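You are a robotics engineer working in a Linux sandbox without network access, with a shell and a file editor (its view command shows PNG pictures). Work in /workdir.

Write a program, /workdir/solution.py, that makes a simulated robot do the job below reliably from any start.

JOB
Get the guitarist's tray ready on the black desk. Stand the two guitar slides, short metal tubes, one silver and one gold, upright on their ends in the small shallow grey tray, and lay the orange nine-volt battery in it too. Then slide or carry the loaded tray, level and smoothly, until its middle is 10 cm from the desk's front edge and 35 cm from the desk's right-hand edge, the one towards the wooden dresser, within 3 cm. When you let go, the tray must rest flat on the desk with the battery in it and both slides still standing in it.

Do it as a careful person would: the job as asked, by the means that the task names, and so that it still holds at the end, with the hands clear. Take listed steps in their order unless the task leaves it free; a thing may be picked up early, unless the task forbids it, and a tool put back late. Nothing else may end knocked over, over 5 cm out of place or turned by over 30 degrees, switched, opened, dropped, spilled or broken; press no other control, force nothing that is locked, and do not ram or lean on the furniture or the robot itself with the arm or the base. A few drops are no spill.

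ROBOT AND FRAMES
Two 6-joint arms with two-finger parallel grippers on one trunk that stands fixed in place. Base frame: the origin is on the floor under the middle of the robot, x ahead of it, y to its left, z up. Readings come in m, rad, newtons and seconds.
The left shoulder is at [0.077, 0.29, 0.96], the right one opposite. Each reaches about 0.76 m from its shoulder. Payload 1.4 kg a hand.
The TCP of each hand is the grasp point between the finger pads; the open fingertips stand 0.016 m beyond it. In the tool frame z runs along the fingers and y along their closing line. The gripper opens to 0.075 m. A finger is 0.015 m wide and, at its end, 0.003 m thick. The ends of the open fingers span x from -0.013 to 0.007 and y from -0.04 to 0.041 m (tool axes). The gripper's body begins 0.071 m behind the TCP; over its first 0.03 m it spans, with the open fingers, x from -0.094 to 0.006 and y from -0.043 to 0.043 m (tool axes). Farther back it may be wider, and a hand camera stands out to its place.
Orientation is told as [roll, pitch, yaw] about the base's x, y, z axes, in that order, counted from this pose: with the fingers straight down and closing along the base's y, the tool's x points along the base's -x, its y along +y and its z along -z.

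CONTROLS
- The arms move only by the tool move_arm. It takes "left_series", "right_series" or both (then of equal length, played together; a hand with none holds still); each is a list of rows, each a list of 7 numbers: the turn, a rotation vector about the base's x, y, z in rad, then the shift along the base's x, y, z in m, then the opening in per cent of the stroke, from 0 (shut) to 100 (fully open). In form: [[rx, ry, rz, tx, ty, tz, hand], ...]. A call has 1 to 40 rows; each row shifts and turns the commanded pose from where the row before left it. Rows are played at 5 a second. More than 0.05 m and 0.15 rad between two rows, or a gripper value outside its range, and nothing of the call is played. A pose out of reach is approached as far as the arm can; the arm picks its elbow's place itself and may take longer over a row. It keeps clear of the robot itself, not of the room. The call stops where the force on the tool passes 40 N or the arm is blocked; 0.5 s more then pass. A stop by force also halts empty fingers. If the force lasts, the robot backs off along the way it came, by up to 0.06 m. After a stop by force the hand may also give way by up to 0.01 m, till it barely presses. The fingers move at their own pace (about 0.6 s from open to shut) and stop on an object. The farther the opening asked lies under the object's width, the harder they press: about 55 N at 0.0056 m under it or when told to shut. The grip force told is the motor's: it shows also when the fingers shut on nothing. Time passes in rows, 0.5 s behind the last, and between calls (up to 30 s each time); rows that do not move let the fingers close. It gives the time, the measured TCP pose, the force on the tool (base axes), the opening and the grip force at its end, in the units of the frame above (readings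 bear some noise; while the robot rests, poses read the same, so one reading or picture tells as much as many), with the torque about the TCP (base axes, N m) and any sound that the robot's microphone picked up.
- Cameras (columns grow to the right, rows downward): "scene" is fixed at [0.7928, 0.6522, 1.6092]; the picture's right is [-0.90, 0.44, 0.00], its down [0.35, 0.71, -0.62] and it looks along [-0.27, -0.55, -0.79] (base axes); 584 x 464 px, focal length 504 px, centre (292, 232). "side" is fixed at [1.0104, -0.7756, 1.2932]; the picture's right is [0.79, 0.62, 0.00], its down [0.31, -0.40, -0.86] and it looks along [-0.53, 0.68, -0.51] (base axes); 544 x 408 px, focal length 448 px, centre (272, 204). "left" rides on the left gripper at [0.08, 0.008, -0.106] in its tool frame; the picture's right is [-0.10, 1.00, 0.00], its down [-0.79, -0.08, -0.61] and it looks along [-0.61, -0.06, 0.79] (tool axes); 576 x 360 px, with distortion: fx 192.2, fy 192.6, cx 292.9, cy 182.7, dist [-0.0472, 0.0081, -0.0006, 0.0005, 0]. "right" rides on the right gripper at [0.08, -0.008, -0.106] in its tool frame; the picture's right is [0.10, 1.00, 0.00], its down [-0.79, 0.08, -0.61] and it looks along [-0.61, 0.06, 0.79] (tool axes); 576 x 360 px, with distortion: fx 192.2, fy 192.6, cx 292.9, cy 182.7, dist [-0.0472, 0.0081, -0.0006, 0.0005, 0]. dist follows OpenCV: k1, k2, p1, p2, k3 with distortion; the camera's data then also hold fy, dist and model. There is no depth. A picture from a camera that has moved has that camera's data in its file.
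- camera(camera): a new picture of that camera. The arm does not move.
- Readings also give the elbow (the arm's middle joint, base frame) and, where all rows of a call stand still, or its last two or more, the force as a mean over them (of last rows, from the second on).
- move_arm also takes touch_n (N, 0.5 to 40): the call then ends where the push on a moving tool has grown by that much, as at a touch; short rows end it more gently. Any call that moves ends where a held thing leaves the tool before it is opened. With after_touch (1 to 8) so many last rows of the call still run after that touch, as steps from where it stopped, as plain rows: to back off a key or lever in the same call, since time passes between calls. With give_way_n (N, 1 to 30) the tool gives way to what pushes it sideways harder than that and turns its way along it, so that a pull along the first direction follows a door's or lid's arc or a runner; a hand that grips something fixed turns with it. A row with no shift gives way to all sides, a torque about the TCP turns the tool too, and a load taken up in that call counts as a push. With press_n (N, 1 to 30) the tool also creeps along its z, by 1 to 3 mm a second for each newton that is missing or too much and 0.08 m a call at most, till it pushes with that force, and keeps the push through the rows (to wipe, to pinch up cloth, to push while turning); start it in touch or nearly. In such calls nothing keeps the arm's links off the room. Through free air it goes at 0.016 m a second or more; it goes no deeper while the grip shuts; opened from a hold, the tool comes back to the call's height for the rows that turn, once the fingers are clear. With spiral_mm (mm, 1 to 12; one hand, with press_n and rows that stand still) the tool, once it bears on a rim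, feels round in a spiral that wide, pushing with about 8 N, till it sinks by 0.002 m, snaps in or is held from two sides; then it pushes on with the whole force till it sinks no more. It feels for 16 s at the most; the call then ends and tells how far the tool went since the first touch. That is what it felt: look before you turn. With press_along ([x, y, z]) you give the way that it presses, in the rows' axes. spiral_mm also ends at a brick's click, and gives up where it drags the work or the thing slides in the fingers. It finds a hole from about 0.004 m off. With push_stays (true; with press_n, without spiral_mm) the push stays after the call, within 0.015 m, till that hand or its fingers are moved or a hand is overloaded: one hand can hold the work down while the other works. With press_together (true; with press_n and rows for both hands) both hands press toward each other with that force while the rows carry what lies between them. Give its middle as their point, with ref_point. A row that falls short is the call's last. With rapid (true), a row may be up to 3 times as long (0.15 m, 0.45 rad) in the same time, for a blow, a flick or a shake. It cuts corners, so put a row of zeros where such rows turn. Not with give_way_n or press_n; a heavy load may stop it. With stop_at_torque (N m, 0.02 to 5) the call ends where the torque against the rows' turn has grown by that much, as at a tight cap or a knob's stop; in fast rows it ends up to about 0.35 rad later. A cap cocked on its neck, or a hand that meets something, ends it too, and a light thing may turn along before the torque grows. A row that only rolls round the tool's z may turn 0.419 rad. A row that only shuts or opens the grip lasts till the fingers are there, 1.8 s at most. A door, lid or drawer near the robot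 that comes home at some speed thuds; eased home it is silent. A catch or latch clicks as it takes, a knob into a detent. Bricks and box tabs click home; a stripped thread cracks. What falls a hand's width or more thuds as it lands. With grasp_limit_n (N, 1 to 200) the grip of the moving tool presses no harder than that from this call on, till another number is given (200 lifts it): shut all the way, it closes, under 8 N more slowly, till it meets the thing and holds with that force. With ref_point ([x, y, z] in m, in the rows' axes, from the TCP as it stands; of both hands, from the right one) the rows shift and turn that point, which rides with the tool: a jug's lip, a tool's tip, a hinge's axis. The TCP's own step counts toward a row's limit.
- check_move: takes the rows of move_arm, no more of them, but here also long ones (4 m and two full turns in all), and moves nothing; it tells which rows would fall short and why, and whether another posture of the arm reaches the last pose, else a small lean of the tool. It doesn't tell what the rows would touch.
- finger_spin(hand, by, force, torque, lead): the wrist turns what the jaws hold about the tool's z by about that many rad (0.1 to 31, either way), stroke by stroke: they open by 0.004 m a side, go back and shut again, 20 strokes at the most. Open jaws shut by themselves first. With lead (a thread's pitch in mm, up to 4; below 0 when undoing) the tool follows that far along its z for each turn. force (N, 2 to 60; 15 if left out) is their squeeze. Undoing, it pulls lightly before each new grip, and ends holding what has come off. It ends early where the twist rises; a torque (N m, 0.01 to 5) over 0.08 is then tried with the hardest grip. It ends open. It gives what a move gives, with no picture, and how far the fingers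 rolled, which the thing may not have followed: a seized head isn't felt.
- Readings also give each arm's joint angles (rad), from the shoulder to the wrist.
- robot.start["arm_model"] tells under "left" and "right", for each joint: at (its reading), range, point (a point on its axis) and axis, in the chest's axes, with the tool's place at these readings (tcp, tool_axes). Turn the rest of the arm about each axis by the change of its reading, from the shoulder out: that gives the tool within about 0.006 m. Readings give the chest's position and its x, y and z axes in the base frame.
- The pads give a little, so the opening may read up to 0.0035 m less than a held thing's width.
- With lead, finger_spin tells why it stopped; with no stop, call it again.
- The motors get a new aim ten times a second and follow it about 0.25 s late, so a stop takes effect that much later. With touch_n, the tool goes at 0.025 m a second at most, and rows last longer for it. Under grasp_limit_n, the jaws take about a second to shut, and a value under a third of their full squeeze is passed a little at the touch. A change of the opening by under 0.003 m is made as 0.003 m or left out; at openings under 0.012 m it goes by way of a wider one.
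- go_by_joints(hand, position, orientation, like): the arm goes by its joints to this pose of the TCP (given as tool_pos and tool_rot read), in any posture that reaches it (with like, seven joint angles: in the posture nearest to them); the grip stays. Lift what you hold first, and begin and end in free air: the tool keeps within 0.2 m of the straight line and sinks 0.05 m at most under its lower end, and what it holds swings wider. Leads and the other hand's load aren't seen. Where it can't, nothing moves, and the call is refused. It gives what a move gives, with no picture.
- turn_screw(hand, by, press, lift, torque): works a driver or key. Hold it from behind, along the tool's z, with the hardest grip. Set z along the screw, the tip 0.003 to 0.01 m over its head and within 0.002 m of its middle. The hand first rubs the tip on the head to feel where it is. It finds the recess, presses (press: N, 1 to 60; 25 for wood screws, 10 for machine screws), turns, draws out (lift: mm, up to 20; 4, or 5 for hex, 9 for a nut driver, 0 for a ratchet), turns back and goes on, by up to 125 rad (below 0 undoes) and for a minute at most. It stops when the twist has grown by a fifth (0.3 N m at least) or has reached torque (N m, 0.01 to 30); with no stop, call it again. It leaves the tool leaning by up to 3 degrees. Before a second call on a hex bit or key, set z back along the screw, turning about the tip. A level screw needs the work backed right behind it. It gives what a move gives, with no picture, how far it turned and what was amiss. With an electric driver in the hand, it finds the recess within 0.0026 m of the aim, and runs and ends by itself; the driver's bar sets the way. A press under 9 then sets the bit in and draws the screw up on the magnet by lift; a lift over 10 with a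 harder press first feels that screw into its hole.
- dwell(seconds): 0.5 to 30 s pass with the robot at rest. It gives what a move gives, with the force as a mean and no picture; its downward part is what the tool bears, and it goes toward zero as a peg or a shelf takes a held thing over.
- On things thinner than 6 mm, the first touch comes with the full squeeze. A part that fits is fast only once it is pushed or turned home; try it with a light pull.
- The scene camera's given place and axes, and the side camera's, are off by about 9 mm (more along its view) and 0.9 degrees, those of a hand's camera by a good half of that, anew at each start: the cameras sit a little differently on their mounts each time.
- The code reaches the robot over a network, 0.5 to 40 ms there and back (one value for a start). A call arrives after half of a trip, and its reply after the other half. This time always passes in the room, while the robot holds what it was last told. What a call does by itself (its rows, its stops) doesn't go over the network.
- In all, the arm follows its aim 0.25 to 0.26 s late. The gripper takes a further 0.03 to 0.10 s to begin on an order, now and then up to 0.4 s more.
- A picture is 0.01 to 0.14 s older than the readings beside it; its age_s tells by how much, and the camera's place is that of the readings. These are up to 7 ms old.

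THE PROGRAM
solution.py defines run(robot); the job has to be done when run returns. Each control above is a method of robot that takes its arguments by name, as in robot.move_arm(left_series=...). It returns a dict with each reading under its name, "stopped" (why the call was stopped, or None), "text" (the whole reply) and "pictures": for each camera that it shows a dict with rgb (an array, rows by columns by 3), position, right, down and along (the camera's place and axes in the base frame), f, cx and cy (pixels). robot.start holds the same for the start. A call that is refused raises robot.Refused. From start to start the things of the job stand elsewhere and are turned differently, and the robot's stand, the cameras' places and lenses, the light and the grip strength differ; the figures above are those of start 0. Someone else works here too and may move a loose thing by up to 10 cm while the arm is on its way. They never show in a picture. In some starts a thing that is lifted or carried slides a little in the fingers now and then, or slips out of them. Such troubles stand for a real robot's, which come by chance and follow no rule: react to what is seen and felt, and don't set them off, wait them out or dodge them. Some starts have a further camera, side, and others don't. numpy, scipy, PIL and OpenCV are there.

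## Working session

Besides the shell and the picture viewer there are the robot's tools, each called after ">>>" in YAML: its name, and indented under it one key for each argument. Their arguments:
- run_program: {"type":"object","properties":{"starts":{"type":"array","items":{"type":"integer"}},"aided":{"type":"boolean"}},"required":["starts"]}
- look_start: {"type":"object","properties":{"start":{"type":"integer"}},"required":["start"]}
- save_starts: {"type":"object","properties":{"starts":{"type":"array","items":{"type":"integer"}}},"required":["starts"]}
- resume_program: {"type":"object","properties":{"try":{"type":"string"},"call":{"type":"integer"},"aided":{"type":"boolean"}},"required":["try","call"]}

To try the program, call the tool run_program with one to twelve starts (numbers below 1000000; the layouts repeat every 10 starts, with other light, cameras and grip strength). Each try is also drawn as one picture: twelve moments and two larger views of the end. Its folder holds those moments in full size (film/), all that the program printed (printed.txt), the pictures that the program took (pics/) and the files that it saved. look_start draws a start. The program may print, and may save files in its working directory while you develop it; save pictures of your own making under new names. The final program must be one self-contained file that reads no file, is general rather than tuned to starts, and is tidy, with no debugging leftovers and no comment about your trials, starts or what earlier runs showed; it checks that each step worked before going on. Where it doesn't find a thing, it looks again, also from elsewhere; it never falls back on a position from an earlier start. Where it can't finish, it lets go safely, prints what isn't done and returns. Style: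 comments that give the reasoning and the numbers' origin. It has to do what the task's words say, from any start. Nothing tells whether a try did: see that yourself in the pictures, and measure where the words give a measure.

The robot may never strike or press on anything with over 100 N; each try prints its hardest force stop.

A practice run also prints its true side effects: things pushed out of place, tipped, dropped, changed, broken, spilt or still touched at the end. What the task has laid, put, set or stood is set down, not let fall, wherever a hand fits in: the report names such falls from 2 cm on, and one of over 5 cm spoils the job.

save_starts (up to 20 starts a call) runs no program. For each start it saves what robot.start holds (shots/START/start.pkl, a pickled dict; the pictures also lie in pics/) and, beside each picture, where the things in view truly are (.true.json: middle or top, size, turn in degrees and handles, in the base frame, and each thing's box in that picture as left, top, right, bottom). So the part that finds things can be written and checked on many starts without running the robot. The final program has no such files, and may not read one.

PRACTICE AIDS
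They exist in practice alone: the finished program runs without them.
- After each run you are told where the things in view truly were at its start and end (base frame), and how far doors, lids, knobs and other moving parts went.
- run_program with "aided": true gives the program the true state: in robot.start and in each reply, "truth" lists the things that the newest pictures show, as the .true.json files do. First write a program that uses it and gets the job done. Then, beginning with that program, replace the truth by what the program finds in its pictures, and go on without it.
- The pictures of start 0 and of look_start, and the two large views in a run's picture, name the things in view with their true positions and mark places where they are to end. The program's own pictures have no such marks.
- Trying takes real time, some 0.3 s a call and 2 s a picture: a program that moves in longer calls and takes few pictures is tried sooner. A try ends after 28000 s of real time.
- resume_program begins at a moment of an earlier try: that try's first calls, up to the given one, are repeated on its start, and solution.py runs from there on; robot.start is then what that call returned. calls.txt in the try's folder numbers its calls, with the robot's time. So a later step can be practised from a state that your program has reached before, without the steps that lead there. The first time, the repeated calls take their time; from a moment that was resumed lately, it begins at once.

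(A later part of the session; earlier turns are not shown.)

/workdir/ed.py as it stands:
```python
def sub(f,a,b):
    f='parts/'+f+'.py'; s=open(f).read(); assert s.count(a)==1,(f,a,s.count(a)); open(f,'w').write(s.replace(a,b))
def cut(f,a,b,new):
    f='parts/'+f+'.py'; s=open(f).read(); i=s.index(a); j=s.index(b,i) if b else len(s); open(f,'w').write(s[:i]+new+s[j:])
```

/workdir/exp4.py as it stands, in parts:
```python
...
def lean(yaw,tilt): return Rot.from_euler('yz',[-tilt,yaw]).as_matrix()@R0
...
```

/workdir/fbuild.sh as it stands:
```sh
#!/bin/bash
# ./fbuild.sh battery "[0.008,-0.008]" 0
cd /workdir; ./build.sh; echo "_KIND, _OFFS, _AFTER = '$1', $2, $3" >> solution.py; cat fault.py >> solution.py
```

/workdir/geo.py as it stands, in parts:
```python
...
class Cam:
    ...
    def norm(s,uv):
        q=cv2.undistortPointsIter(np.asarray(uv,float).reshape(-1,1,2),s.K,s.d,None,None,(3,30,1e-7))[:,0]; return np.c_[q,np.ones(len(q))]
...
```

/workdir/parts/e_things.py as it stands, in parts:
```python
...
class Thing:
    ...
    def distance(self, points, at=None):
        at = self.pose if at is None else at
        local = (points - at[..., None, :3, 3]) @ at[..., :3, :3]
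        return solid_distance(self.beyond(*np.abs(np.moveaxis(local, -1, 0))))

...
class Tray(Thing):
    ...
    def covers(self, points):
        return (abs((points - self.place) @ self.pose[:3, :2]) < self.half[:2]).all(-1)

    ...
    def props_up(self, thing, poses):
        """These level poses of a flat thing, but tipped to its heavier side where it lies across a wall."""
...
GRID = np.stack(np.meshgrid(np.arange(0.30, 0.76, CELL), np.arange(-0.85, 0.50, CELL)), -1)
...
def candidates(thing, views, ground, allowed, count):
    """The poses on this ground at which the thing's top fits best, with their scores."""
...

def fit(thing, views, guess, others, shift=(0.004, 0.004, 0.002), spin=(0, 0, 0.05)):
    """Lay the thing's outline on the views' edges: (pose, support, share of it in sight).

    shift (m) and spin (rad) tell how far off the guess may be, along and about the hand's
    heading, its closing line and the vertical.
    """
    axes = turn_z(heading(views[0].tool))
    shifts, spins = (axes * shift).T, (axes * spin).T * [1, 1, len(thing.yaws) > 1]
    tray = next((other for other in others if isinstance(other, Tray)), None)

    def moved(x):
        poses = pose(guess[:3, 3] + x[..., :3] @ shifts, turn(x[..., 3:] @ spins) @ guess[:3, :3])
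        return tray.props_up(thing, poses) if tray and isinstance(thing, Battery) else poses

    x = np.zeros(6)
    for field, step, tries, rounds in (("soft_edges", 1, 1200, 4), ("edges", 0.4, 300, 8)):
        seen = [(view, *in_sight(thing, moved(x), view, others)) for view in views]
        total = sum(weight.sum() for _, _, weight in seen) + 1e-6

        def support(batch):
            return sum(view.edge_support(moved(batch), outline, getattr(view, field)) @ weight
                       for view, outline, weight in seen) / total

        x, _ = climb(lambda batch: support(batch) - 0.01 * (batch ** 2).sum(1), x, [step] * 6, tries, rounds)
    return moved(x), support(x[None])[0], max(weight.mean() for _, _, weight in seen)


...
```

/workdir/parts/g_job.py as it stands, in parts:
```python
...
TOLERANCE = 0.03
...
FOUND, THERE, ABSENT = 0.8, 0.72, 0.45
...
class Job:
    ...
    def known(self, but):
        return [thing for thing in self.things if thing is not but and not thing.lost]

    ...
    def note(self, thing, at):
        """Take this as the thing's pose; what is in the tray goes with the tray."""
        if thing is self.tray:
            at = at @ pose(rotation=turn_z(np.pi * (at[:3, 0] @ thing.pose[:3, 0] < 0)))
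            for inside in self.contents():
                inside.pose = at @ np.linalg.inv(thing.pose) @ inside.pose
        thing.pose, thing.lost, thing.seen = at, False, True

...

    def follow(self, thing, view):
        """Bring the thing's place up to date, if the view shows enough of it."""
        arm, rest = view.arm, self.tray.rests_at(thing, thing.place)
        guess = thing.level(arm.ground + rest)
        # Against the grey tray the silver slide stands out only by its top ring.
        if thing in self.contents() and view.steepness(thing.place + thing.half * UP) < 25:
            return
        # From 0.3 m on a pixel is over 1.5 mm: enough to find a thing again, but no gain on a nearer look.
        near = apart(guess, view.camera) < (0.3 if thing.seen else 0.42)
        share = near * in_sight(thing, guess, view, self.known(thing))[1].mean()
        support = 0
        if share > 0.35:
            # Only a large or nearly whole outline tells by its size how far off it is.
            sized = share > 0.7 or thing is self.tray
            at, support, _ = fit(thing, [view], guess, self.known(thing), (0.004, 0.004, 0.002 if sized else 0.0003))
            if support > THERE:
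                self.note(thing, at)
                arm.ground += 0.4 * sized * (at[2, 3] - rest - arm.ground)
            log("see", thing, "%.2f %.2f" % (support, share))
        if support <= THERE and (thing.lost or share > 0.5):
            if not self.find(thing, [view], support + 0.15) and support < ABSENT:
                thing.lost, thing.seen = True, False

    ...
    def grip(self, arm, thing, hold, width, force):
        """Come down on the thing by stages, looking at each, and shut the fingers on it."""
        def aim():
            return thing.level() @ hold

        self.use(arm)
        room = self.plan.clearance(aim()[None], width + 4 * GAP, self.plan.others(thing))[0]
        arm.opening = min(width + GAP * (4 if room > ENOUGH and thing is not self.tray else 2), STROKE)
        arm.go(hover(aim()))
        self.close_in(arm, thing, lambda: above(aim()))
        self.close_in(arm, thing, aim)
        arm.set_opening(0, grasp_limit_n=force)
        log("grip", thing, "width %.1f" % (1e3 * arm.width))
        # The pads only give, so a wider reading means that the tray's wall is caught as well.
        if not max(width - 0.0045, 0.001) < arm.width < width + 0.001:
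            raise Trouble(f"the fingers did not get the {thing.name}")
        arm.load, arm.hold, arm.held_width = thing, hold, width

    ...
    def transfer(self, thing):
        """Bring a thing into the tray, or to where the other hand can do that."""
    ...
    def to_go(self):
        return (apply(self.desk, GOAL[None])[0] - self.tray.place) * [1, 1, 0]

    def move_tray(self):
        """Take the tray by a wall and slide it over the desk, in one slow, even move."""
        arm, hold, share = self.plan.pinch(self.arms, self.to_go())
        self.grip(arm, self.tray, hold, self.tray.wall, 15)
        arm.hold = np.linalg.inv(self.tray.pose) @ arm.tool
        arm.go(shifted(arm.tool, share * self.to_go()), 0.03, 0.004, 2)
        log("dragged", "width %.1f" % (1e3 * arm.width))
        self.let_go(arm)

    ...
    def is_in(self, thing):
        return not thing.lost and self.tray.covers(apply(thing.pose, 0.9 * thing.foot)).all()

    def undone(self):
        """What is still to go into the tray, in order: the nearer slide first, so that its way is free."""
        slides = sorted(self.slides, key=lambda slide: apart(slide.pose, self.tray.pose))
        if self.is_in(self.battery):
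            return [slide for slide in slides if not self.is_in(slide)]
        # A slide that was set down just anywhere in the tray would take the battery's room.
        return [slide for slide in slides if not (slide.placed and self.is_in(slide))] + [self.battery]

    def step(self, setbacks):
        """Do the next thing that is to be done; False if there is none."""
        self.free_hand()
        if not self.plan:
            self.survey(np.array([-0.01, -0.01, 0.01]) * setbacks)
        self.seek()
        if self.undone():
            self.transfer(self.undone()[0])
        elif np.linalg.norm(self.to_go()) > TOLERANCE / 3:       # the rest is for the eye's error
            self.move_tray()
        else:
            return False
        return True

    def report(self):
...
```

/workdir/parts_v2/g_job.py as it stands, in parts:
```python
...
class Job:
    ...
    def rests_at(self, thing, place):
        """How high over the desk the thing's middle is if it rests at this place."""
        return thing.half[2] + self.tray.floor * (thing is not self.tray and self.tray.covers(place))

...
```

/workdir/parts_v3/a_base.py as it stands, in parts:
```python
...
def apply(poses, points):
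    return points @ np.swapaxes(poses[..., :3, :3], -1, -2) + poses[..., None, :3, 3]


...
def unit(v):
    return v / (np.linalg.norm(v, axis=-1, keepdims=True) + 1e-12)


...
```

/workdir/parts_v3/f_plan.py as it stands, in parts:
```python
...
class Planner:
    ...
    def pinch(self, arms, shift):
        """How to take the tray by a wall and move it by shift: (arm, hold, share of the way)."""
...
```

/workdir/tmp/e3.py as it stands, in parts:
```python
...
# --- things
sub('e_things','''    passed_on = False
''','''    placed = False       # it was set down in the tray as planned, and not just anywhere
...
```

```bash
cd /workdir && python3 - <<'E'
from ed import *
sub('e_things','''    tray = next((other for other in others if isinstance(other, Tray)), None)
''','')
sub('e_things','return tray.props_up(thing, poses) if tray and isinstance(thing, Battery) else poses','return prop.props_up(thing, poses) if prop else poses')
sub('e_things','def fit(thing, views, guess, others, shift=(0.004, 0.004, 0.002), spin=(0, 0, 0.05)):','def fit(thing, views, guess, others, shift=(0.004, 0.004, 0.002), spin=(0, 0, 0.05), prop=None):')
sub('e_things','''    heading, its closing line and the vertical.
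''','''    heading, its closing line and the vertical. prop is a tray on whose rim it may lean.
''')
sub('g_job','''    def follow(self, thing, view):
''','''    def fit_fallen(self, view, guess):
        """Fit a battery that has slipped out by the tray. It may have bounced, or lean on the rim."""
        battery, ground, guesses = self.battery, view.arm.ground, [guess]
        for at, _ in candidates(battery, [view], ground, np.linalg.norm(GRID - guess[:2, 3], axis=2) < 0.05, 4):
            at[2, 3] = ground + self.tray.rests_at(battery, at[:3, 3])
            guesses.append(at)
        # Tipped, it is up to a centimetre from where its top would put it if it lay flat.
        fits = [fit(battery, [view], at, self.known(battery), (0.007, 0.007, 0.002), (0, 0, 0.15), self.tray)
                for at in guesses]
        return max(fits, key=lambda found: found[1] * (found[2] > 0.7 or found is fits[0]))

    def follow(self, thing, view):
''')
sub('g_job','''            at, support, _ = fit(thing, [view], guess, self.known(thing), (0.004, 0.004, 0.002 if sized else 0.0003))
            if support > THERE:
                self.note(thing, at)
                arm.ground += 0.4 * sized * (at[2, 3] - rest - arm.ground)
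''','''            fallen = thing.tipped or not (thing.seen or thing.placed)
            if thing is self.battery and fallen and self.tray.distance(guess[None, :3, 3]) < 0.04:
                at, support, _ = self.fit_fallen(view, guess)
            else:
                at, support, _ = fit(thing, [view], guess, self.known(thing),
                                     (0.004, 0.004, 0.002 if sized else 0.0003))
                arm.ground += 0.4 * (sized and support > THERE) * (at[2, 3] - rest - arm.ground)
            if support > THERE:
                self.note(thing, at)
''')
sub('g_job','''        if not max(width - 0.0045, 0.001) < arm.width < width + 0.001:
''','''        if not max(width - 0.0045, 0.001) < arm.width < width + (0.006 if thing.tipped else 0.001):
''')
sub('g_job','''        # The pads only give, so a wider reading means that the tray's wall is caught as well.
''','''        # The pads only give, so a wider reading on an upright thing means that the tray's wall is caught too.
''')
sub('g_job','''    def move_tray(self):
        """Take the tray by a wall and slide it over the desk, in one slow, even move."""
        arm, hold, share = self.plan.pinch(self.arms, self.to_go())
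''','''    def move_tray(self, at_most=np.inf):
        """Take the tray by a wall and slide it towards its place, in one slow, even move."""
        def shift():
            return unit(self.to_go()) * min(np.linalg.norm(self.to_go()), at_most)

        arm, hold, share = self.plan.pinch(self.arms, shift())
''')
sub('g_job','share * self.to_go()), 0.03','share * shift()), 0.03')
sub('g_job','''        return not thing.lost and self.tray.covers(apply(thing.pose, 0.9 * thing.foot)).all()
''','''        return not (thing.lost or thing.tipped) and self.tray.covers(apply(thing.pose, 0.9 * thing.foot)).all()

    def hugs_tray(self, thing):
        """It is a flat thing outside the tray, on its wall or too near it for a finger between them."""
        gap = self.tray.distance(apply(thing.pose, thing.foot)).min()
        return thing is self.battery and not self.tray.covers(thing.place) and gap < 0.012
''')
sub('g_job','''        if self.undone():
            self.transfer(self.undone()[0])
        elif np.linalg.norm(self.to_go()) > TOLERANCE / 3:       # the rest is for the eye's error
            self.move_tray()
        else:
            return False
        return True
''','''        thing = next(iter(self.undone()), None)
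        arrived = np.linalg.norm(self.to_go()) < TOLERANCE / 3       # the rest is for the eye's error
        if thing and (arrived or not self.hugs_tray(thing)):
            self.transfer(thing)
        elif not arrived:
            self.move_tray(0.04 if thing else np.inf)       # 4 cm free what hugs it
        return bool(thing) or not arrived
''')
E
grep -n "def step" -A16 parts/g_job.py; ./fbuild.sh battery "[0.009,0.002,-0.004,-0.009]" 0
```

```text
360:    def step(self, setbacks):
361-        """Do the next thing that is to be done; False if there is none."""
362-        self.free_hand()
363-        if not self.plan:
364-            self.survey(np.array([-0.01, -0.01, 0.01]) * setbacks)
365-        self.seek()
366-        thing = next(iter(self.undone()), None)
367-        arrived = np.linalg.norm(self.to_go()) < TOLERANCE / 3       # the rest is for the eye's error
368-        if thing and (arrived or not self.hugs_tray(thing)):
369-            self.transfer(thing)
370-        elif not arrived:
371-            self.move_tray(0.04 if thing else np.inf)       # 4 cm free what hugs it
372-        return bool(thing) or not arrived
373-
374-    def report(self):
375-        if not self.plan:
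376-            return "Not done: nothing is in the tray, and the tray has not been moved."
1364 solution.py
```

>>> run_program:
  starts: [113,123,140,141,146,148]
  aided: true

```text
start 113: the program ran to its end; ended at 261 s after 167 calls; force stops 0; side effects: none; picture: runs/015_start113/film.png
truly, at the start (base frame, m): guitar slide middle [0.555, 0.094, 0.785], turned -159.0 degrees; cell tray middle [0.555, -0.005, 0.767], turned -90.0 degrees; guitar slide middle [0.56, 0.214, 0.785], turned -104.0 degrees; nine volt battery middle [0.541, 0.277, 0.768], turned -146.0 degrees; desk top top [0.545, -0.015, 0.76], turned -90.0 degrees; fader controller new button middle [0.74, 0.087, 0.802], slid to -0.0 (shut 0.0, open 0.002); acoustic guitar low e tuning peg middle [0.31, -0.494, 1.045], turned to 0.0 degrees (shut -720.0, open 720.0)
truly, at the end (base frame, m): guitar slide middle [0.566, -0.263, 0.789], turned -170.0 degrees; cell tray middle [0.552, -0.226, 0.767], turned -89.0 degrees; guitar slide middle [0.536, -0.243, 0.789], turned -133.0 degrees; nine volt battery middle [0.55, -0.202, 0.772], turned 144.0 degrees; desk top top [0.545, -0.015, 0.76], turned -90.0 degrees; acoustic guitar low e tuning peg middle [0.31, -0.494, 1.045], turned to 0.0 degrees (shut -720.0, open 720.0); acoustic guitar a string tuning peg middle [0.319, -0.499, 1.084], turned to 0.0 degrees (shut -720.0, open 720.0); acoustic guitar d string tuning peg middle [0.329, -0.503, 1.124], turned to 0.0 degrees (shut -720.0, open 720.0); acoustic guitar high e tuning peg middle [0.266, -0.599, 1.044], turned to -0.0 degrees (shut -720.0, open 720.0); acoustic guitar b string tuning peg middle [0.275, -0.603, 1.084], turned to -0.0 degrees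 (shut -720.0, open 720.0); acoustic guitar g string tuning peg middle [0.285, -0.608, 1.123], turned to -0.0 degrees (shut -720.0, open 720.0); fader controller play button middle [0.711, -0.189, 0.798], slid to -0.0 (shut 0.0, open 0.002); fader controller record button middle [0.722, -0.221, 0.799], slid to -0.0 (shut 0.0, open 0.002)
truly, parts that move: fader controller new button slides from 0 (shut) to 2 (open) mm: -0 at the start, -0 to -0 on the way, -0 at the end; acoustic guitar low e tuning peg turns from -720 (shut) to 720 (open) degrees: 0 at the start, 0 to 0 on the way, 0 at the end; acoustic guitar a string tuning peg turns from -720 (shut) to 720 (open) degrees: 0 at the start, 0 to 0 on the way, 0 at the end; acoustic guitar d string tuning peg turns from -720 (shut) to 720 (open) degrees: 0 at the start, 0 to 0 on the way, 0 at the end; acoustic guitar high e tuning peg turns from -720 (shut) to 720 (open) degrees: -0 at the start, -0 to -0 on the way, -0 at the end; acoustic guitar b string tuning peg turns from -720 (shut) to 720 (open) degrees: -0 at the start, -0 to -0 on the way, -0 at the end; acoustic guitar g string tuning peg turns from -720 (shut) to 720 (open) degrees: -0 at the start, -0 to -0 on the way, -0 at the end; fader controller play button slides from 0 (shut) to 2 (open) mm: -0 at the start, -0 to -0 on the way, -0 at the end
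the battery has slid in the fingers
the battery has slid in the fingers
Done: the loaded tray stands 0.8 cm from its place.
cpu 31.9

start 123: the program ran to its end; ended at 373 s after 269 calls; force stops 0; side effects: none; picture: runs/015_start123/film.png
truly, at the start (base frame, m): guitar slide middle [0.555, 0.094, 0.785], turned -159.0 degrees; cell tray middle [0.555, -0.005, 0.767], turned -90.0 degrees; guitar slide middle [0.56, 0.214, 0.785], turned -104.0 degrees; nine volt battery middle [0.541, 0.277, 0.768], turned -146.0 degrees; desk top top [0.545, -0.015, 0.76], turned -90.0 degrees; acoustic guitar low e tuning peg middle [0.31, -0.494, 1.045], turned to 0.0 degrees (shut -720.0, open 720.0); acoustic guitar a string tuning peg middle [0.319, -0.498, 1.084], turned to 0.0 degrees (shut -720.0, open 720.0)
truly, at the end (base frame, m): guitar slide middle [0.588, -0.053, 0.789], turned 171.0 degrees; cell tray middle [0.588, -0.015, 0.767], turned -108.0 degrees; guitar slide middle [0.572, -0.029, 0.789], turned -151.0 degrees; nine volt battery middle [0.598, 0.035, 0.777], turned 162.0 degrees; desk top top [0.545, -0.015, 0.76], turned -90.0 degrees; acoustic guitar low e tuning peg middle [0.31, -0.494, 1.045], turned to 0.0 degrees (shut -720.0, open 720.0); acoustic guitar a string tuning peg middle [0.319, -0.498, 1.084], turned to 0.0 degrees (shut -720.0, open 720.0); acoustic guitar d string tuning peg middle [0.329, -0.503, 1.124], turned to 0.0 degrees (shut -720.0, open 720.0); acoustic guitar high e tuning peg middle [0.266, -0.599, 1.044], turned to -0.0 degrees (shut -720.0, open 720.0); acoustic guitar b string tuning peg middle [0.275, -0.603, 1.084], turned to -0.0 degrees (shut -720.0, open 720.0); fader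 controller play button middle [0.711, -0.189, 0.798], slid to -0.0 (shut 0.0, open 0.002); fader controller record button middle [0.722, -0.221, 0.799], slid to -0.0 (shut 0.0, open 0.002)
truly, parts that move: acoustic guitar low e tuning peg turns from -720 (shut) to 720 (open) degrees: 0 at the start, 0 to 0 on the way, 0 at the end; acoustic guitar a string tuning peg turns from -720 (shut) to 720 (open) degrees: 0 at the start, 0 to 0 on the way, 0 at the end; acoustic guitar d string tuning peg turns from -720 (shut) to 720 (open) degrees: 0 at the start, 0 to 0 on the way, 0 at the end; acoustic guitar high e tuning peg turns from -720 (shut) to 720 (open) degrees: -0 at the start, -0 to -0 on the way, -0 at the end; acoustic guitar b string tuning peg turns from -720 (shut) to 720 (open) degrees: -0 at the start, -0 to -0 on the way, -0 at the end; fader controller play button slides from 0 (shut) to 2 (open) mm: -0 at the start, -0 to -0 on the way, -0 at the end; fader controller record button slides from 0 (shut) to 2 (open) mm: -0 at the start, -0 to -0 on the way, -0 at the end; fader controller rewind button slides from 0 (shut) to 2 (open) mm: -0 at the start, -0 to -0 on the way, -0 at the end
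the battery has slipped from the fingers
the battery has moved
the fingers did not get the battery
the fingers did not get the battery
the left hand is held up by something
the battery has moved
the left hand is held up by something
the left hand is held up by something
the left hand is held up by something
Not done: a battery is not seen in the tray; the tray is not at its place.
cpu 45.3

start 140: the program ran to its end; ended at 313 s after 229 calls; force stops 0; side effects: none; picture: runs/015_start140/film.png
truly, at the start (base frame, m): guitar slide middle [0.576, 0.049, 0.785], turned -177.0 degrees; cell tray middle [0.563, -0.114, 0.767], turned -90.0 degrees; guitar slide middle [0.558, 0.172, 0.785], turned -59.0 degrees; nine volt battery middle [0.559, 0.114, 0.768], turned 97.0 degrees; desk top top [0.545, -0.015, 0.76], turned -90.0 degrees; acoustic guitar low e tuning peg middle [0.31, -0.494, 1.045], turned to 0.0 degrees (shut -720.0, open 720.0); acoustic guitar a string tuning peg middle [0.319, -0.498, 1.084], turned to 0.0 degrees (shut -720.0, open 720.0); acoustic guitar d string tuning peg middle [0.329, -0.503, 1.124], turned to 0.0 degrees (shut -720.0, open 720.0); click fader middle [0.705, -0.09, 0.802], slid to -0.0 (shut 0.0, open 0.1); fader controller play button middle [0.711, -0.189, 0.798], slid to -0.0 (shut 0.0, open 0.002)
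truly, at the end (base frame, m): guitar slide middle [0.579, -0.27, 0.789], turned -175.0 degrees; cell tray middle [0.558, -0.237, 0.767], turned -88.0 degrees; guitar slide middle [0.55, -0.26, 0.789], turned -81.0 degrees; nine volt battery middle [0.561, -0.218, 0.772], turned 140.0 degrees; desk top top [0.545, -0.015, 0.76], turned -90.0 degrees; acoustic guitar low e tuning peg middle [0.31, -0.494, 1.045], turned to 0.0 degrees (shut -720.0, open 720.0); acoustic guitar a string tuning peg middle [0.319, -0.498, 1.084], turned to 0.0 degrees (shut -720.0, open 720.0); acoustic guitar d string tuning peg middle [0.329, -0.503, 1.124], turned to 0.0 degrees (shut -720.0, open 720.0); fader controller play button middle [0.711, -0.189, 0.798], slid to -0.0 (shut 0.0, open 0.002); fader controller record button middle [0.722, -0.221, 0.799], slid to -0.0 (shut 0.0, open 0.002)
truly, parts that move: acoustic guitar low e tuning peg turns from -720 (shut) to 720 (open) degrees: 0 at the start, 0 to 0 on the way, 0 at the end; acoustic guitar a string tuning peg turns from -720 (shut) to 720 (open) degrees: 0 at the start, 0 to 0 on the way, 0 at the end; acoustic guitar d string tuning peg turns from -720 (shut) to 720 (open) degrees: 0 at the start, 0 to 0 on the way, 0 at the end; click fader slides from 0 (shut) to 100 (open) mm: -0 at the start, -0 to -0 on the way, -0 at the end; fader controller play button slides from 0 (shut) to 2 (open) mm: -0 at the start, -0 to -0 on the way, -0 at the end; fader controller record button slides from 0 (shut) to 2 (open) mm: -0 at the start, -0 to -0 on the way, -0 at the end; fader controller new button slides from 0 (shut) to 2 (open) mm: -0 at the start, -0 to -0 on the way, -0 at the end; desk pull-out board slides from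 0 (shut) to 260 (open) mm: 0 at the start, 0 to 0 on the way, 0 at the end
the battery has slipped from the fingers
Done: the loaded tray stands 0.1 cm from its place.
cpu 35.3

start 141: the program ran to its end; ended at 319 s after 212 calls; force stops 0; side effects: none; picture: runs/015_start141/film.png
truly, at the start (base frame, m): guitar slide middle [0.507, 0.071, 0.785], turned 50.0 degrees; cell tray middle [0.518, -0.138, 0.767], turned -90.0 degrees; guitar slide middle [0.503, 0.128, 0.785], turned -109.0 degrees; nine volt battery middle [0.5, 0.299, 0.768], turned -145.0 degrees; desk top top [0.495, -0.065, 0.76], turned -90.0 degrees; click fader middle [0.655, -0.141, 0.802], slid to -0.0 (shut 0.0, open 0.1); fader controller rewind button middle [0.668, -0.206, 0.799], slid to -0.0 (shut 0.0, open 0.002); fader controller play button middle [0.661, -0.239, 0.798], slid to -0.0 (shut 0.0, open 0.002); desk pull-out board middle [0.64, -0.05, 0.717], slid to 0.0 (shut 0.0, open 0.26); bass fader middle [0.698, -0.066, 0.807], slid to 0.045 (shut 0.0, open 0.1); fader controller record button middle [0.672, -0.271, 0.799], slid to -0.0 (shut 0.0, open 0.002); fader controller new button middle [0.69, 0.037, 0.802], slid to -0.0 (shut 0.0, open 0.002); keys fader middle [0.702, -0.041, 0.807], slid to 0.05 (shut 0.0, open 0.1); echo fader middle [0.714, -0.114, 0.808], slid to 0.06 (shut 0.0, open 0.1); acoustic guitar a string tuning peg middle [0.269, -0.549, 1.084], turned to 0.0 degrees (shut -720.0, open 720.0); fader controller stop button middle [0.707, -0.225, 0.803], slid to -0.0 (shut 0.0, open 0.002)
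truly, at the end (base frame, m): guitar slide middle [0.52, -0.328, 0.789], turned 47.0 degrees; cell tray middle [0.508, -0.284, 0.767], turned -90.0 degrees; guitar slide middle [0.499, -0.31, 0.789], turned -148.0 degrees; nine volt battery middle [0.508, -0.259, 0.772], turned -173.0 degrees; desk top top [0.495, -0.065, 0.76], turned -90.0 degrees; acoustic guitar low e tuning peg middle [0.26, -0.544, 1.045], turned to 0.0 degrees (shut -720.0, open 720.0); acoustic guitar a string tuning peg middle [0.269, -0.549, 1.084], turned to 0.0 degrees (shut -720.0, open 720.0); fader controller play button middle [0.661, -0.239, 0.798], slid to -0.0 (shut 0.0, open 0.002); fader controller record button middle [0.672, -0.271, 0.799], slid to -0.0 (shut 0.0, open 0.002); fader controller rewind button middle [0.668, -0.206, 0.799], slid to -0.0 (shut 0.0, open 0.002); click fader middle [0.655, -0.141, 0.802], slid to -0.0 (shut 0.0, open 0.1); fader controller marker button middle [0.708, -0.262, 0.803], slid to -0.0 (shut 0.0, open 0.002); fader controller stop button middle [0.707, -0.225, 0.803], slid to -0.0 (shut 0.0, open 0.002); computer mouse middle [0.695, -0.482, 0.777], turned -82.0 degrees; laptop space bar middle [0.74, 0.336, 0.799], slid to -0.0 (shut 0.0, open 0.002)
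truly, parts that move: click fader slides from 0 (shut) to 100 (open) mm: -0 at the start, -0 to -0 on the way, -0 at the end; fader controller rewind button slides from 0 (shut) to 2 (open) mm: -0 at the start, -0 to -0 on the way, -0 at the end; fader controller play button slides from 0 (shut) to 2 (open) mm: -0 at the start, -0 to -0 on the way, -0 at the end; desk pull-out board slides from 0 (shut) to 260 (open) mm: 0 at the start, 0 to 0 on the way, 0 at the end; bass fader slides from 0 (shut) to 100 (open) mm: 45 at the start, 45 to 45 on the way, 45 at the end; fader controller record button slides from 0 (shut) to 2 (open) mm: -0 at the start, -0 to -0 on the way, -0 at the end; fader controller new button slides from 0 (shut) to 2 (open) mm: -0 at the start, -0 to -0 on the way, -0 at the end; keys fader slides from 0 (shut) to 100 (open) mm: 50 at the start, 50 to 50 on the way, 50 at the end
the battery has slipped from the fingers
the battery has moved
Done: the loaded tray stands 0.4 cm from its place.
cpu 34.7

start 146: the program ran to its end; ended at 243 s after 165 calls; force stops 0; side effects: none; picture: runs/015_start146/film.png
truly, at the start (base frame, m): guitar slide middle [0.521, 0.082, 0.785], turned -55.0 degrees; cell tray middle [0.511, -0.131, 0.767], turned -90.0 degrees; guitar slide middle [0.506, 0.157, 0.785], turned 15.0 degrees; nine volt battery middle [0.443, 0.262, 0.768], turned -54.0 degrees; desk top top [0.495, -0.015, 0.76], turned -90.0 degrees; click fader middle [0.655, -0.091, 0.802], slid to -0.0 (shut 0.0, open 0.1); fader controller rewind button middle [0.668, -0.156, 0.799], slid to -0.0 (shut 0.0, open 0.002); fader controller play button middle [0.661, -0.189, 0.798], slid to -0.0 (shut 0.0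, open 0.002); acoustic guitar low e tuning peg middle [0.26, -0.494, 1.045], turned to 0.0 degrees (shut -720.0, open 720.0); fader controller record button middle [0.672, -0.221, 0.799], slid to -0.0 (shut 0.0, open 0.002); desk pull-out board middle [0.64, 0.0, 0.717], slid to 0.0 (shut 0.0, open 0.26); bass fader middle [0.698, -0.016, 0.807], slid to 0.045 (shut 0.0, open 0.1); acoustic guitar a string tuning peg middle [0.269, -0.499, 1.084], turned to 0.0 degrees (shut -720.0, open 720.0); echo fader middle [0.714, -0.064, 0.808], slid to 0.06 (shut 0.0, open 0.1); keys fader middle [0.702, 0.009, 0.807], slid to 0.05 (shut 0.0, open 0.1); fader controller stop button middle [0.707, -0.175, 0.803], slid to -0.0 (shut 0.0, open 0.002)
truly, at the end (base frame, m): guitar slide middle [0.521, -0.271, 0.789], turned -59.0 degrees; cell tray middle [0.505, -0.235, 0.767], turned -89.0 degrees; guitar slide middle [0.492, -0.259, 0.789], turned -9.0 degrees; nine volt battery middle [0.497, -0.202, 0.772], turned -41.0 degrees; desk top top [0.495, -0.015, 0.76], turned -90.0 degrees; acoustic guitar low e tuning peg middle [0.26, -0.494, 1.045], turned to 0.0 degrees (shut -720.0, open 720.0); acoustic guitar a string tuning peg middle [0.269, -0.499, 1.084], turned to 0.0 degrees (shut -720.0, open 720.0); acoustic guitar d string tuning peg middle [0.279, -0.503, 1.124], turned to 0.0 degrees (shut -720.0, open 720.0); acoustic guitar high e tuning peg middle [0.216, -0.599, 1.044], turned to -0.0 degrees (shut -720.0, open 720.0); acoustic guitar b string tuning peg middle [0.225, -0.603, 1.084], turned to -0.0 degrees (shut -720.0, open 720.0); acoustic guitar g string tuning peg middle [0.235, -0.608, 1.123], turned to -0.0 degrees (shut -720.0, open 720.0);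 fader controller record button middle [0.672, -0.221, 0.799], slid to -0.0 (shut 0.0, open 0.002); fader controller play button middle [0.661, -0.189, 0.798], slid to -0.0 (shut 0.0, open 0.002); fader controller rewind button middle [0.668, -0.156, 0.799], slid to -0.0 (shut 0.0, open 0.002); computer mouse middle [0.695, -0.432, 0.777], turned -82.0 degrees; fader controller marker button middle [0.708, -0.212, 0.803], slid to -0.0 (shut 0.0, open 0.002)
truly, parts that move: click fader slides from 0 (shut) to 100 (open) mm: -0 at the start, -0 to -0 on the way, -0 at the end; fader controller rewind button slides from 0 (shut) to 2 (open) mm: -0 at the start, -0 to -0 on the way, -0 at the end; fader controller play button slides from 0 (shut) to 2 (open) mm: -0 at the start, -0 to -0 on the way, -0 at the end; acoustic guitar low e tuning peg turns from -720 (shut) to 720 (open) degrees: 0 at the start, 0 to 0 on the way, 0 at the end; fader controller record button slides from 0 (shut) to 2 (open) mm: -0 at the start, -0 to -0 on the way, -0 at the end; desk pull-out board slides from 0 (shut) to 260 (open) mm: 0 at the start, 0 to 0 on the way, 0 at the end; bass fader slides from 0 (shut) to 100 (open) mm: 45 at the start, 45 to 45 on the way, 45 at the end; acoustic guitar a string tuning peg turns from -720 (shut) to 720 (open) degrees: 0 at the start, 0 to 0 on the way, 0 at the end
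the battery has moved
the battery has slipped from the fingers
Done: the loaded tray stands 0.3 cm from its place.
cpu 31.9

start 148: the program ran to its end; ended at 290 s after 196 calls; force stops 0; side effects: none; picture: runs/015_start148/film.png
truly, at the start (base frame, m): guitar slide middle [0.514, -0.003, 0.785], turned 102.0 degrees; cell tray middle [0.525, -0.183, 0.767], turned -90.0 degrees; guitar slide middle [0.508, 0.09, 0.785], turned 30.0 degrees; nine volt battery middle [0.444, 0.239, 0.768], turned -24.0 degrees; desk top top [0.495, -0.115, 0.76], turned -90.0 degrees; click fader middle [0.655, -0.191, 0.802], slid to -0.0 (shut 0.0, open 0.1); acoustic guitar low e tuning peg middle [0.26, -0.594, 1.045], turned to 0.0 degrees (shut -720.0, open 720.0); acoustic guitar a string tuning peg middle [0.269, -0.599, 1.084], turned to 0.0 degrees (shut -720.0, open 720.0); fader controller rewind button middle [0.668, -0.256, 0.799], slid to -0.0 (shut 0.0, open 0.002); acoustic guitar d string tuning peg middle [0.279, -0.603, 1.124], turned to 0.0 degrees (shut -720.0, open 720.0); fader controller play button middle [0.661, -0.289, 0.798], slid to -0.0 (shut 0.0, open 0.002)
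truly, at the end (base frame, m): guitar slide middle [0.522, -0.374, 0.789], turned 115.0 degrees; cell tray middle [0.509, -0.336, 0.767], turned -90.0 degrees; guitar slide middle [0.499, -0.36, 0.789], turned -37.0 degrees; nine volt battery middle [0.509, -0.309, 0.772], turned -12.0 degrees; desk top top [0.495, -0.115, 0.76], turned -90.0 degrees; acoustic guitar low e tuning peg middle [0.26, -0.594, 1.045], turned to 0.0 degrees (shut -720.0, open 720.0); acoustic guitar a string tuning peg middle [0.269, -0.599, 1.084], turned to 0.0 degrees (shut -720.0, open 720.0); acoustic guitar d string tuning peg middle [0.279, -0.603, 1.124], turned to 0.0 degrees (shut -720.0, open 720.0); fader controller play button middle [0.661, -0.289, 0.798], slid to -0.0 (shut 0.0, open 0.002); fader controller record button middle [0.672, -0.321, 0.799], slid to -0.0 (shut 0.0, open 0.002); fader controller rewind button middle [0.668, -0.256, 0.799], slid to -0.0 (shut 0.0, open 0.002); click fader middle [0.655, -0.191, 0.802], slid to -0.0 (shut 0.0, open 0.1); fader controller marker button middle [0.708, -0.312, 0.803], slid to -0.0 (shut 0.0, open 0.002); fader controller stop button middle [0.707, -0.275, 0.803], slid to -0.0 (shut 0.0, open 0.002); master fader middle [0.728, -0.213, 0.809], slid to 0.072 (shut 0.0, open 0.1); laptop space bar middle [0.74, 0.286, 0.799], slid to -0.0 (shut 0.0, open 0.002)
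truly, parts that move: click fader slides from 0 (shut) to 100 (open) mm: -0 at the start, -0 to -0 on the way, -0 at the end; acoustic guitar low e tuning peg turns from -720 (shut) to 720 (open) degrees: 0 at the start, 0 to 0 on the way, 0 at the end; acoustic guitar a string tuning peg turns from -720 (shut) to 720 (open) degrees: 0 at the start, 0 to 0 on the way, 0 at the end; fader controller rewind button slides from 0 (shut) to 2 (open) mm: -0 at the start, -0 to -0 on the way, -0 at the end; acoustic guitar d string tuning peg turns from -720 (shut) to 720 (open) degrees: 0 at the start, 0 to 0 on the way, 0 at the end; fader controller play button slides from 0 (shut) to 2 (open) mm: -0 at the start, -0 to -0 on the way, -0 at the end; fader controller record button slides from 0 (shut) to 2 (open) mm: -0 at the start, -0 to -0 on the way, -0 at the end; fader controller marker button slides from 0 (shut) to 2 (open) mm: -0 at the start, -0 to -0 on the way, -0 at the end
the battery has slipped from the fingers
Done: the loaded tray stands 0.5 cm from its place.
cpu 32.4
```

```bash
cd /workdir; for s in 113 140 141 146 148; do echo == $s; awk '/FAULT/{f=1} f' runs/015_start$s/dev.txt | grep "PRINT\|grip\|transfer\|pinch\|see battery" | awk '/see battery/{if(n++>0) next} !/see battery/{n=0} 1' | cut -c1-130 | head -16; done
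```

```text
== 113
[128 203s] PRINT FAULT at 2
[133 207s] see battery(554 47 777|-24) err(4 -5 -5) tilt 5
[133 207s] PRINT the battery has slid in the fingers
[136 210s] see battery(555 47 790|-24) err(5 -4 -5) tilt 5
[149 225s] pinch [('left', 1, -1000.3), ('left', 0.7, -1.7), ('left', 0.4, -1.3), ('right', 1, 5.7), ('right', 0.7, 2.7), ('right'
[158 241s] grip tray(558 -5 761|89) err(3 -2 -6) tilt 0 width 2.2
[164 255s] see battery(554 -201 762|-38) err(4 1 -10) tilt 0 1.22 0.78
[167 261s] PRINT Done: the loaded tray stands 0.8 cm from its place.
[167 261s] PRINT cpu 31.9
== 140
[134 185s] PRINT FAULT at 9
[138 191s] PRINT the battery has slipped from the fingers
[142 196s] see battery(558 -38 772|154) err(-4 -2 -4) tilt 22 1.10 0.94
[145 205s] pinch [('left', 1, -4.1), ('left', 0.7, 0.6), ('left', 0.4, -1.8), ('right', 1, 7.0), ('right', 0.7, 4.0), ('right', 0.
[148 211s] see battery(563 -37 772|153) err(1 -1 -4) tilt 22 1.00 0.81
[156 219s] grip tray(564 -116 763|91) err(1 1 -4) tilt 0 width 2.3
[162 227s] transfer battery direct 3.9 pick 5.3 put 6.3 right
[166 239s] see battery(563 -44 762|146) err(0 -4 -6) tilt 0 1.28 1.00
[174 246s] grip battery(561 -46 764|146) err(-1 -5 -5) tilt 1 width 25.4
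[177 249s] see battery(562 -49 793|145) err(1 -8 -3) tilt 1
[204 282s] pinch [('left', 1, -1000.3), ('left', 0.7, -1003.3), ('left', 0.4, -1006.3), ('right', 1, 7.1), ('right', 0.7, 4.1), ('
[209 289s] see battery(566 -136 767|140) err(2 -3 -5) tilt 0 1.13 1.00
[221 299s] grip tray(562 -149 763|91) err(1 3 -4) tilt 0 width 2.3
[228 310s] see battery(563 -220 766|140) err(2 -2 -6) tilt 0 1.08 1.00
[229 313s] PRINT Done: the loaded tray stands 0.1 cm from its place.
[229 313s] PRINT cpu 35.3
== 141
[117 189s] PRINT FAULT at 2
[121 194s] PRINT the battery has slipped from the fingers
[125 198s] see battery(522 -58 761|4) err(-0 -4 -7) tilt 0 1.10 0.98
[128 206s] pinch [('left', 1, 5.5), ('left', 0.7, 2.5), ('left', 0.4, -0.1), ('right', 1, 7.7), ('right', 0.7, 4.7), ('right', 0.4
[139 222s] grip tray(517 -139 766|90) err(0 -1 -1) tilt 0 width 2.5
[145 230s] transfer battery direct 6.7 pick 6.7 put 7.4 right
[151 243s] see battery(522 -58 761|4) err(-8 -95 -7) tilt 0 0.22 1.00
[151 243s] PRINT the battery has moved
[155 249s] see battery(527 38 765|7) err(-3 1 -3) tilt 0 1.20 1.00
[155 249s] transfer battery direct 5.4 pick 6.2 put 7.4 right
[160 257s] see battery(530 37 766|6) err(-0 0 -2) tilt 0 1.45 1.00
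[172 267s] grip battery(531 39 765|6) err(2 2 -4) tilt 0 width 25.6
[174 269s] see battery(531 39 793|7) err(2 2 -4) tilt 0
[195 293s] pinch [('left', 1, -1000.3), ('left', 0.7, -1003.3), ('left', 0.4, -4.7), ('right', 1, 7.7), ('right', 0.7, 4.7), ('rig
[198 298s] see battery(516 -148 768|7) err(2 -1 -4) tilt 0 1.24 0.89
[204 304s] grip tray(515 -171 764|90) err(1 1 -3) tilt 0 width 2.5
== 146
[140 201s] PRINT FAULT at -5
[144 206s] PRINT the battery has slipped from the fingers
[148 212s] see battery(503 -98 769|139) err(1 1 -3) tilt 0 1.37 0.95
[148 212s] pinch [('left', 1, -1000.3), ('left', 0.7, -7.9), ('left', 0.4, -4.9), ('right', 1, 6.7), ('right', 0.7, 3.7), ('right'
[152 224s] see battery(503 -101 766|139) err(1 -2 -6) tilt 0 1.15 0.87
[157 228s] grip tray(513 -132 762|92) err(3 1 -5) tilt 0 width 2.4
[164 239s] see battery(496 -201 765|139) err(-1 1 -7) tilt 0 1.11 0.89
[165 243s] PRINT Done: the loaded tray stands 0.3 cm from its place.
[165 243s] PRINT cpu 31.9
== 148
[125 187s] PRINT FAULT at 8
[129 192s] PRINT the battery has slipped from the fingers
[133 197s] see battery(518 -106 764|164) err(0 -3 -4) tilt 0 1.21 1.00
[136 205s] pinch [('left', 1, 4.5), ('left', 0.7, 2.2), ('left', 0.4, -0.8), ('right', 1, 7.7), ('right', 0.7, 4.7), ('right', 0.4
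[143 218s] grip tray(524 -186 765|90) err(1 0 -2) tilt 0 width 2.3
[149 226s] transfer battery direct 7.0 pick 7.0 put 7.4 right
[152 237s] see battery(516 -104 765|162) err(-2 -1 -3) tilt 0 1.33 1.00
[158 244s] grip battery(519 -104 764|162) err(1 1 -5) tilt 0 width 25.2
[160 246s] see battery(519 -105 789|162) err(1 -0 -3) tilt 0
[179 265s] pinch [('left', 1, -1000.3), ('left', 0.7, -1003.3), ('left', 0.4, -1006.3), ('right', 1, 7.6), ('right', 0.7, 4.6), ('
[182 270s] see battery(516 -194 769|167) err(-2 -2 -3) tilt 0 1.32 1.00
[188 276s] grip tray(519 -219 764|90) err(-0 0 -3) tilt 0 width 2.6
[195 287s] see battery(506 -309 769|167) err(-3 0 -3) tilt 0 1.19 1.00
[196 290s] PRINT Done: the loaded tray stands 0.5 cm from its place.
[196 290s] PRINT cpu 32.4
```

```bash
cd /workdir && awk '/FAULT/{f=1} f' runs/015_start123/dev.txt | grep -v "see slide" | cut -c1-130 | head -90
```

```text
[110 169s] PRINT FAULT at -4
[114 175s] PRINT the battery has slipped from the fingers
[119 181s] see tray(557 -9 759|90) err(2 -4 -8) tilt 0 1.16 0.66
[119 181s] see battery(555 46 773|3) err(4 3 -4) tilt 90 0.74 0.95
[119 181s] transfer battery direct 4.8 pick 5.8 put 4.8 left
[122 187s] see tray(557 -6 762|90) err(2 -1 -5) tilt 0 1.12 0.62
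[122 187s] see battery(555 49 776|4) err(4 6 -1) tilt 90 0.71 0.93
[122 187s] find battery(555 49 776|4) err(4 6 -1) tilt 90 False 0.86 1
[122 187s] close_in 3.9
[126 191s] see tray(559 -11 760|90) err(4 -6 -7) tilt 0 1.05 0.61
[126 191s] see battery(557 44 774|3) err(6 1 -3) tilt 90 0.62 0.98
[126 191s] find battery(571 43 761|2) err(20 -0 -16) tilt 90 True 0.85 1
[126 191s] PRINT the battery has moved
[130 197s] see tray(555 -7 762|90) err(0 -2 -5) tilt 0 1.17 0.71
[130 197s] see battery(561 45 766|2) err(10 2 -11) tilt 90 0.72 0.98
[130 197s] transfer battery direct 4.4 pick 4.4 put 5.4 left
[136 205s] see tray(556 -4 764|90) err(1 1 -3) tilt 0 1.04 0.62
[136 205s] see battery(566 45 764|1) err(15 2 -13) tilt 90 0.80 0.93
[136 205s] close_in 5.9
[140 208s] see tray(556 -5 764|90) err(1 0 -3) tilt 0 1.02 0.65
[140 208s] see battery(565 45 765|1) err(14 2 -12) tilt 90 0.83 0.95
[140 208s] close_in 1.9
[142 210s] see tray(560 -11 761|90) err(5 -6 -6) tilt 0 1.10 0.58
[142 210s] see battery(569 38 762|1) err(18 -5 -15) tilt 90 0.63 0.62
[142 210s] find battery(580 41 763|-0) err(29 -2 -14) tilt 90 True 0.90 1
[142 210s] close_in 16.5
[147 215s] see tray(560 -10 761|89) err(3 -5 -6) tilt 0 0.98 0.61
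[147 215s] see battery(579 42 762|-1) err(26 -1 -15) tilt 90 0.86 0.98
[147 215s] close_in 4.7
[152 219s] see tray(559 -12 761|89) err(2 -7 -6) tilt 0 1.02 0.58
[152 219s] see battery(575 41 765|-1) err(22 -2 -12) tilt 90 0.94 0.98
[152 219s] close_in 6.1
[155 221s] see tray(558 -13 761|89) err(2 -8 -6) tilt 0 1.05 0.57
[155 221s] close_in 2.2
[156 227s] grip battery(574 39 766|-1) err(22 -4 -11) tilt 90 width 19.2
[156 227s] PRINT the fingers did not get the battery
[161 232s] see tray(557 -12 761|89) err(1 -3 -6) tilt 0 1.14 0.68
[161 232s] see battery(573 41 765|-2) err(21 -2 -12) tilt 90 0.66 0.98
[161 232s] find battery(573 41 765|-2) err(21 -2 -12) tilt 90 False 0.81 1
[161 232s] transfer battery direct 4.7 pick 4.7 put 4.9 left
[164 239s] see tray(558 -8 763|89) err(2 1 -4) tilt 0 1.06 0.68
[164 239s] see battery(574 44 767|-1) err(22 1 -10) tilt 90 0.56 0.98
[164 239s] find battery(574 44 767|-1) err(22 1 -10) tilt 90 False 0.80 1
[164 239s] close_in 4.5
[167 241s] see tray(560 -11 762|89) err(4 -2 -5) tilt 0 1.06 0.68
[167 241s] see battery(581 41 762|-1) err(29 -2 -15) tilt 90 0.74 0.98
[167 241s] close_in 8.4
[169 242s] see tray(558 -10 762|89) err(2 -1 -5) tilt 0 1.02 0.70
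[169 242s] see battery(581 41 761|-2) err(29 -2 -16) tilt 90 0.79 0.98
[169 242s] close_in 1.9
[174 247s] see tray(564 -9 762|87) err(5 -1 -5) tilt 0 1.06 0.63
[174 247s] close_in 5.7
[179 251s] see tray(567 -13 762|85) err(4 -5 -5) tilt 0 1.03 0.65
[179 251s] close_in 5.8
[184 256s] see tray(575 -11 763|84) err(7 -3 -4) tilt 0 0.85 0.62
[184 256s] close_in 6.8
[189 260s] see tray(579 -10 763|80) err(5 -1 -4) tilt 0 0.96 0.63
[189 260s] close_in 5.5
[194 264s] see tray(582 -12 762|78) err(4 -3 -5) tilt 0 1.07 0.62
[194 264s] close_in 4.8
[199 268s] see tray(587 -13 762|77) err(5 -3 -5) tilt 0 1.07 0.62
[199 268s] close_in 4.8
[200 274s] grip battery(619 32 760|-14) err(31 -7 -17) tilt 90 width 18.9
[200 274s] PRINT the fingers did not get the battery
[205 280s] see tray(582 -16 763|75) err(1 -2 -4) tilt 0 1.01 0.73
[205 280s] see battery(615 29 761|-15) err(27 -8 -16) tilt 90 0.55 0.98
[205 280s] find battery(615 29 761|-15) err(27 -8 -16) tilt 90 False 0.80 1
[205 280s] transfer battery direct -1.2 pick -1.2 put 4.9 left
[209 287s] see tray(582 -15 763|76) err(1 -1 -4) tilt 0 1.04 0.68
[209 287s] see battery(619 29 762|-13) err(31 -8 -15) tilt 90 0.85 0.98
[209 287s] close_in 3.6
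[211 288s] see tray(581 -15 763|76) err(-0 -1 -4) tilt 0 0.97 0.68
[211 288s] see battery(618 29 762|-13) err(30 -8 -15) tilt 90 0.67 0.93
[211 288s] find battery(618 29 762|-13) err(30 -8 -15) tilt 90 False 0.82 1
[211 288s] close_in 1.2
[216 294s] see tray(583 -15 763|77) err(-1 -1 -4) tilt 0 0.96 0.65
[216 294s] close_in 5.7
[220 298s] PRINT the left hand is held up by something
[224 304s] see tray(584 -15 763|73) err(-2 -1 -4) tilt 0 1.07 0.45
[224 304s] see battery(623 27 763|-16) err(29 -9 -14) tilt 90 0.36 0.93
[224 304s] find battery(630 74 763|91) err(36 38 -14) tilt 90 True 0.82 1
[224 304s] pinch [('left', 1, 6.6), ('left', 0.7, 3.8), ('left', 0.4, 0.8), ('right', 1, 5.2), ('right', 0.7, 2.2), ('right', 0.4,
[227 309s] see tray(588 -15 763|74) err(2 -1 -4) tilt 0 1.01 0.90
[227 309s] see battery(630 74 763|91) err(36 38 -14) tilt 90 0.60 1.00
[227 309s] find battery(617 30 767|163) err(23 -6 -10) tilt 90 True 0.88 1
[227 309s] PRINT the battery has moved
[231 315s] see tray(586 -17 762|73) err(0 -3 -5) tilt 0 1.11 0.71
[231 315s] see battery(615 27 766|162) err(21 -9 -11) tilt 90 0.59 0.74
[231 315s] find battery(615 27 766|162) err(21 -9 -11) tilt 90 False 0.80 1
[231 315s] transfer battery direct 3.3 pick 3.3 put 5.0 left
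```

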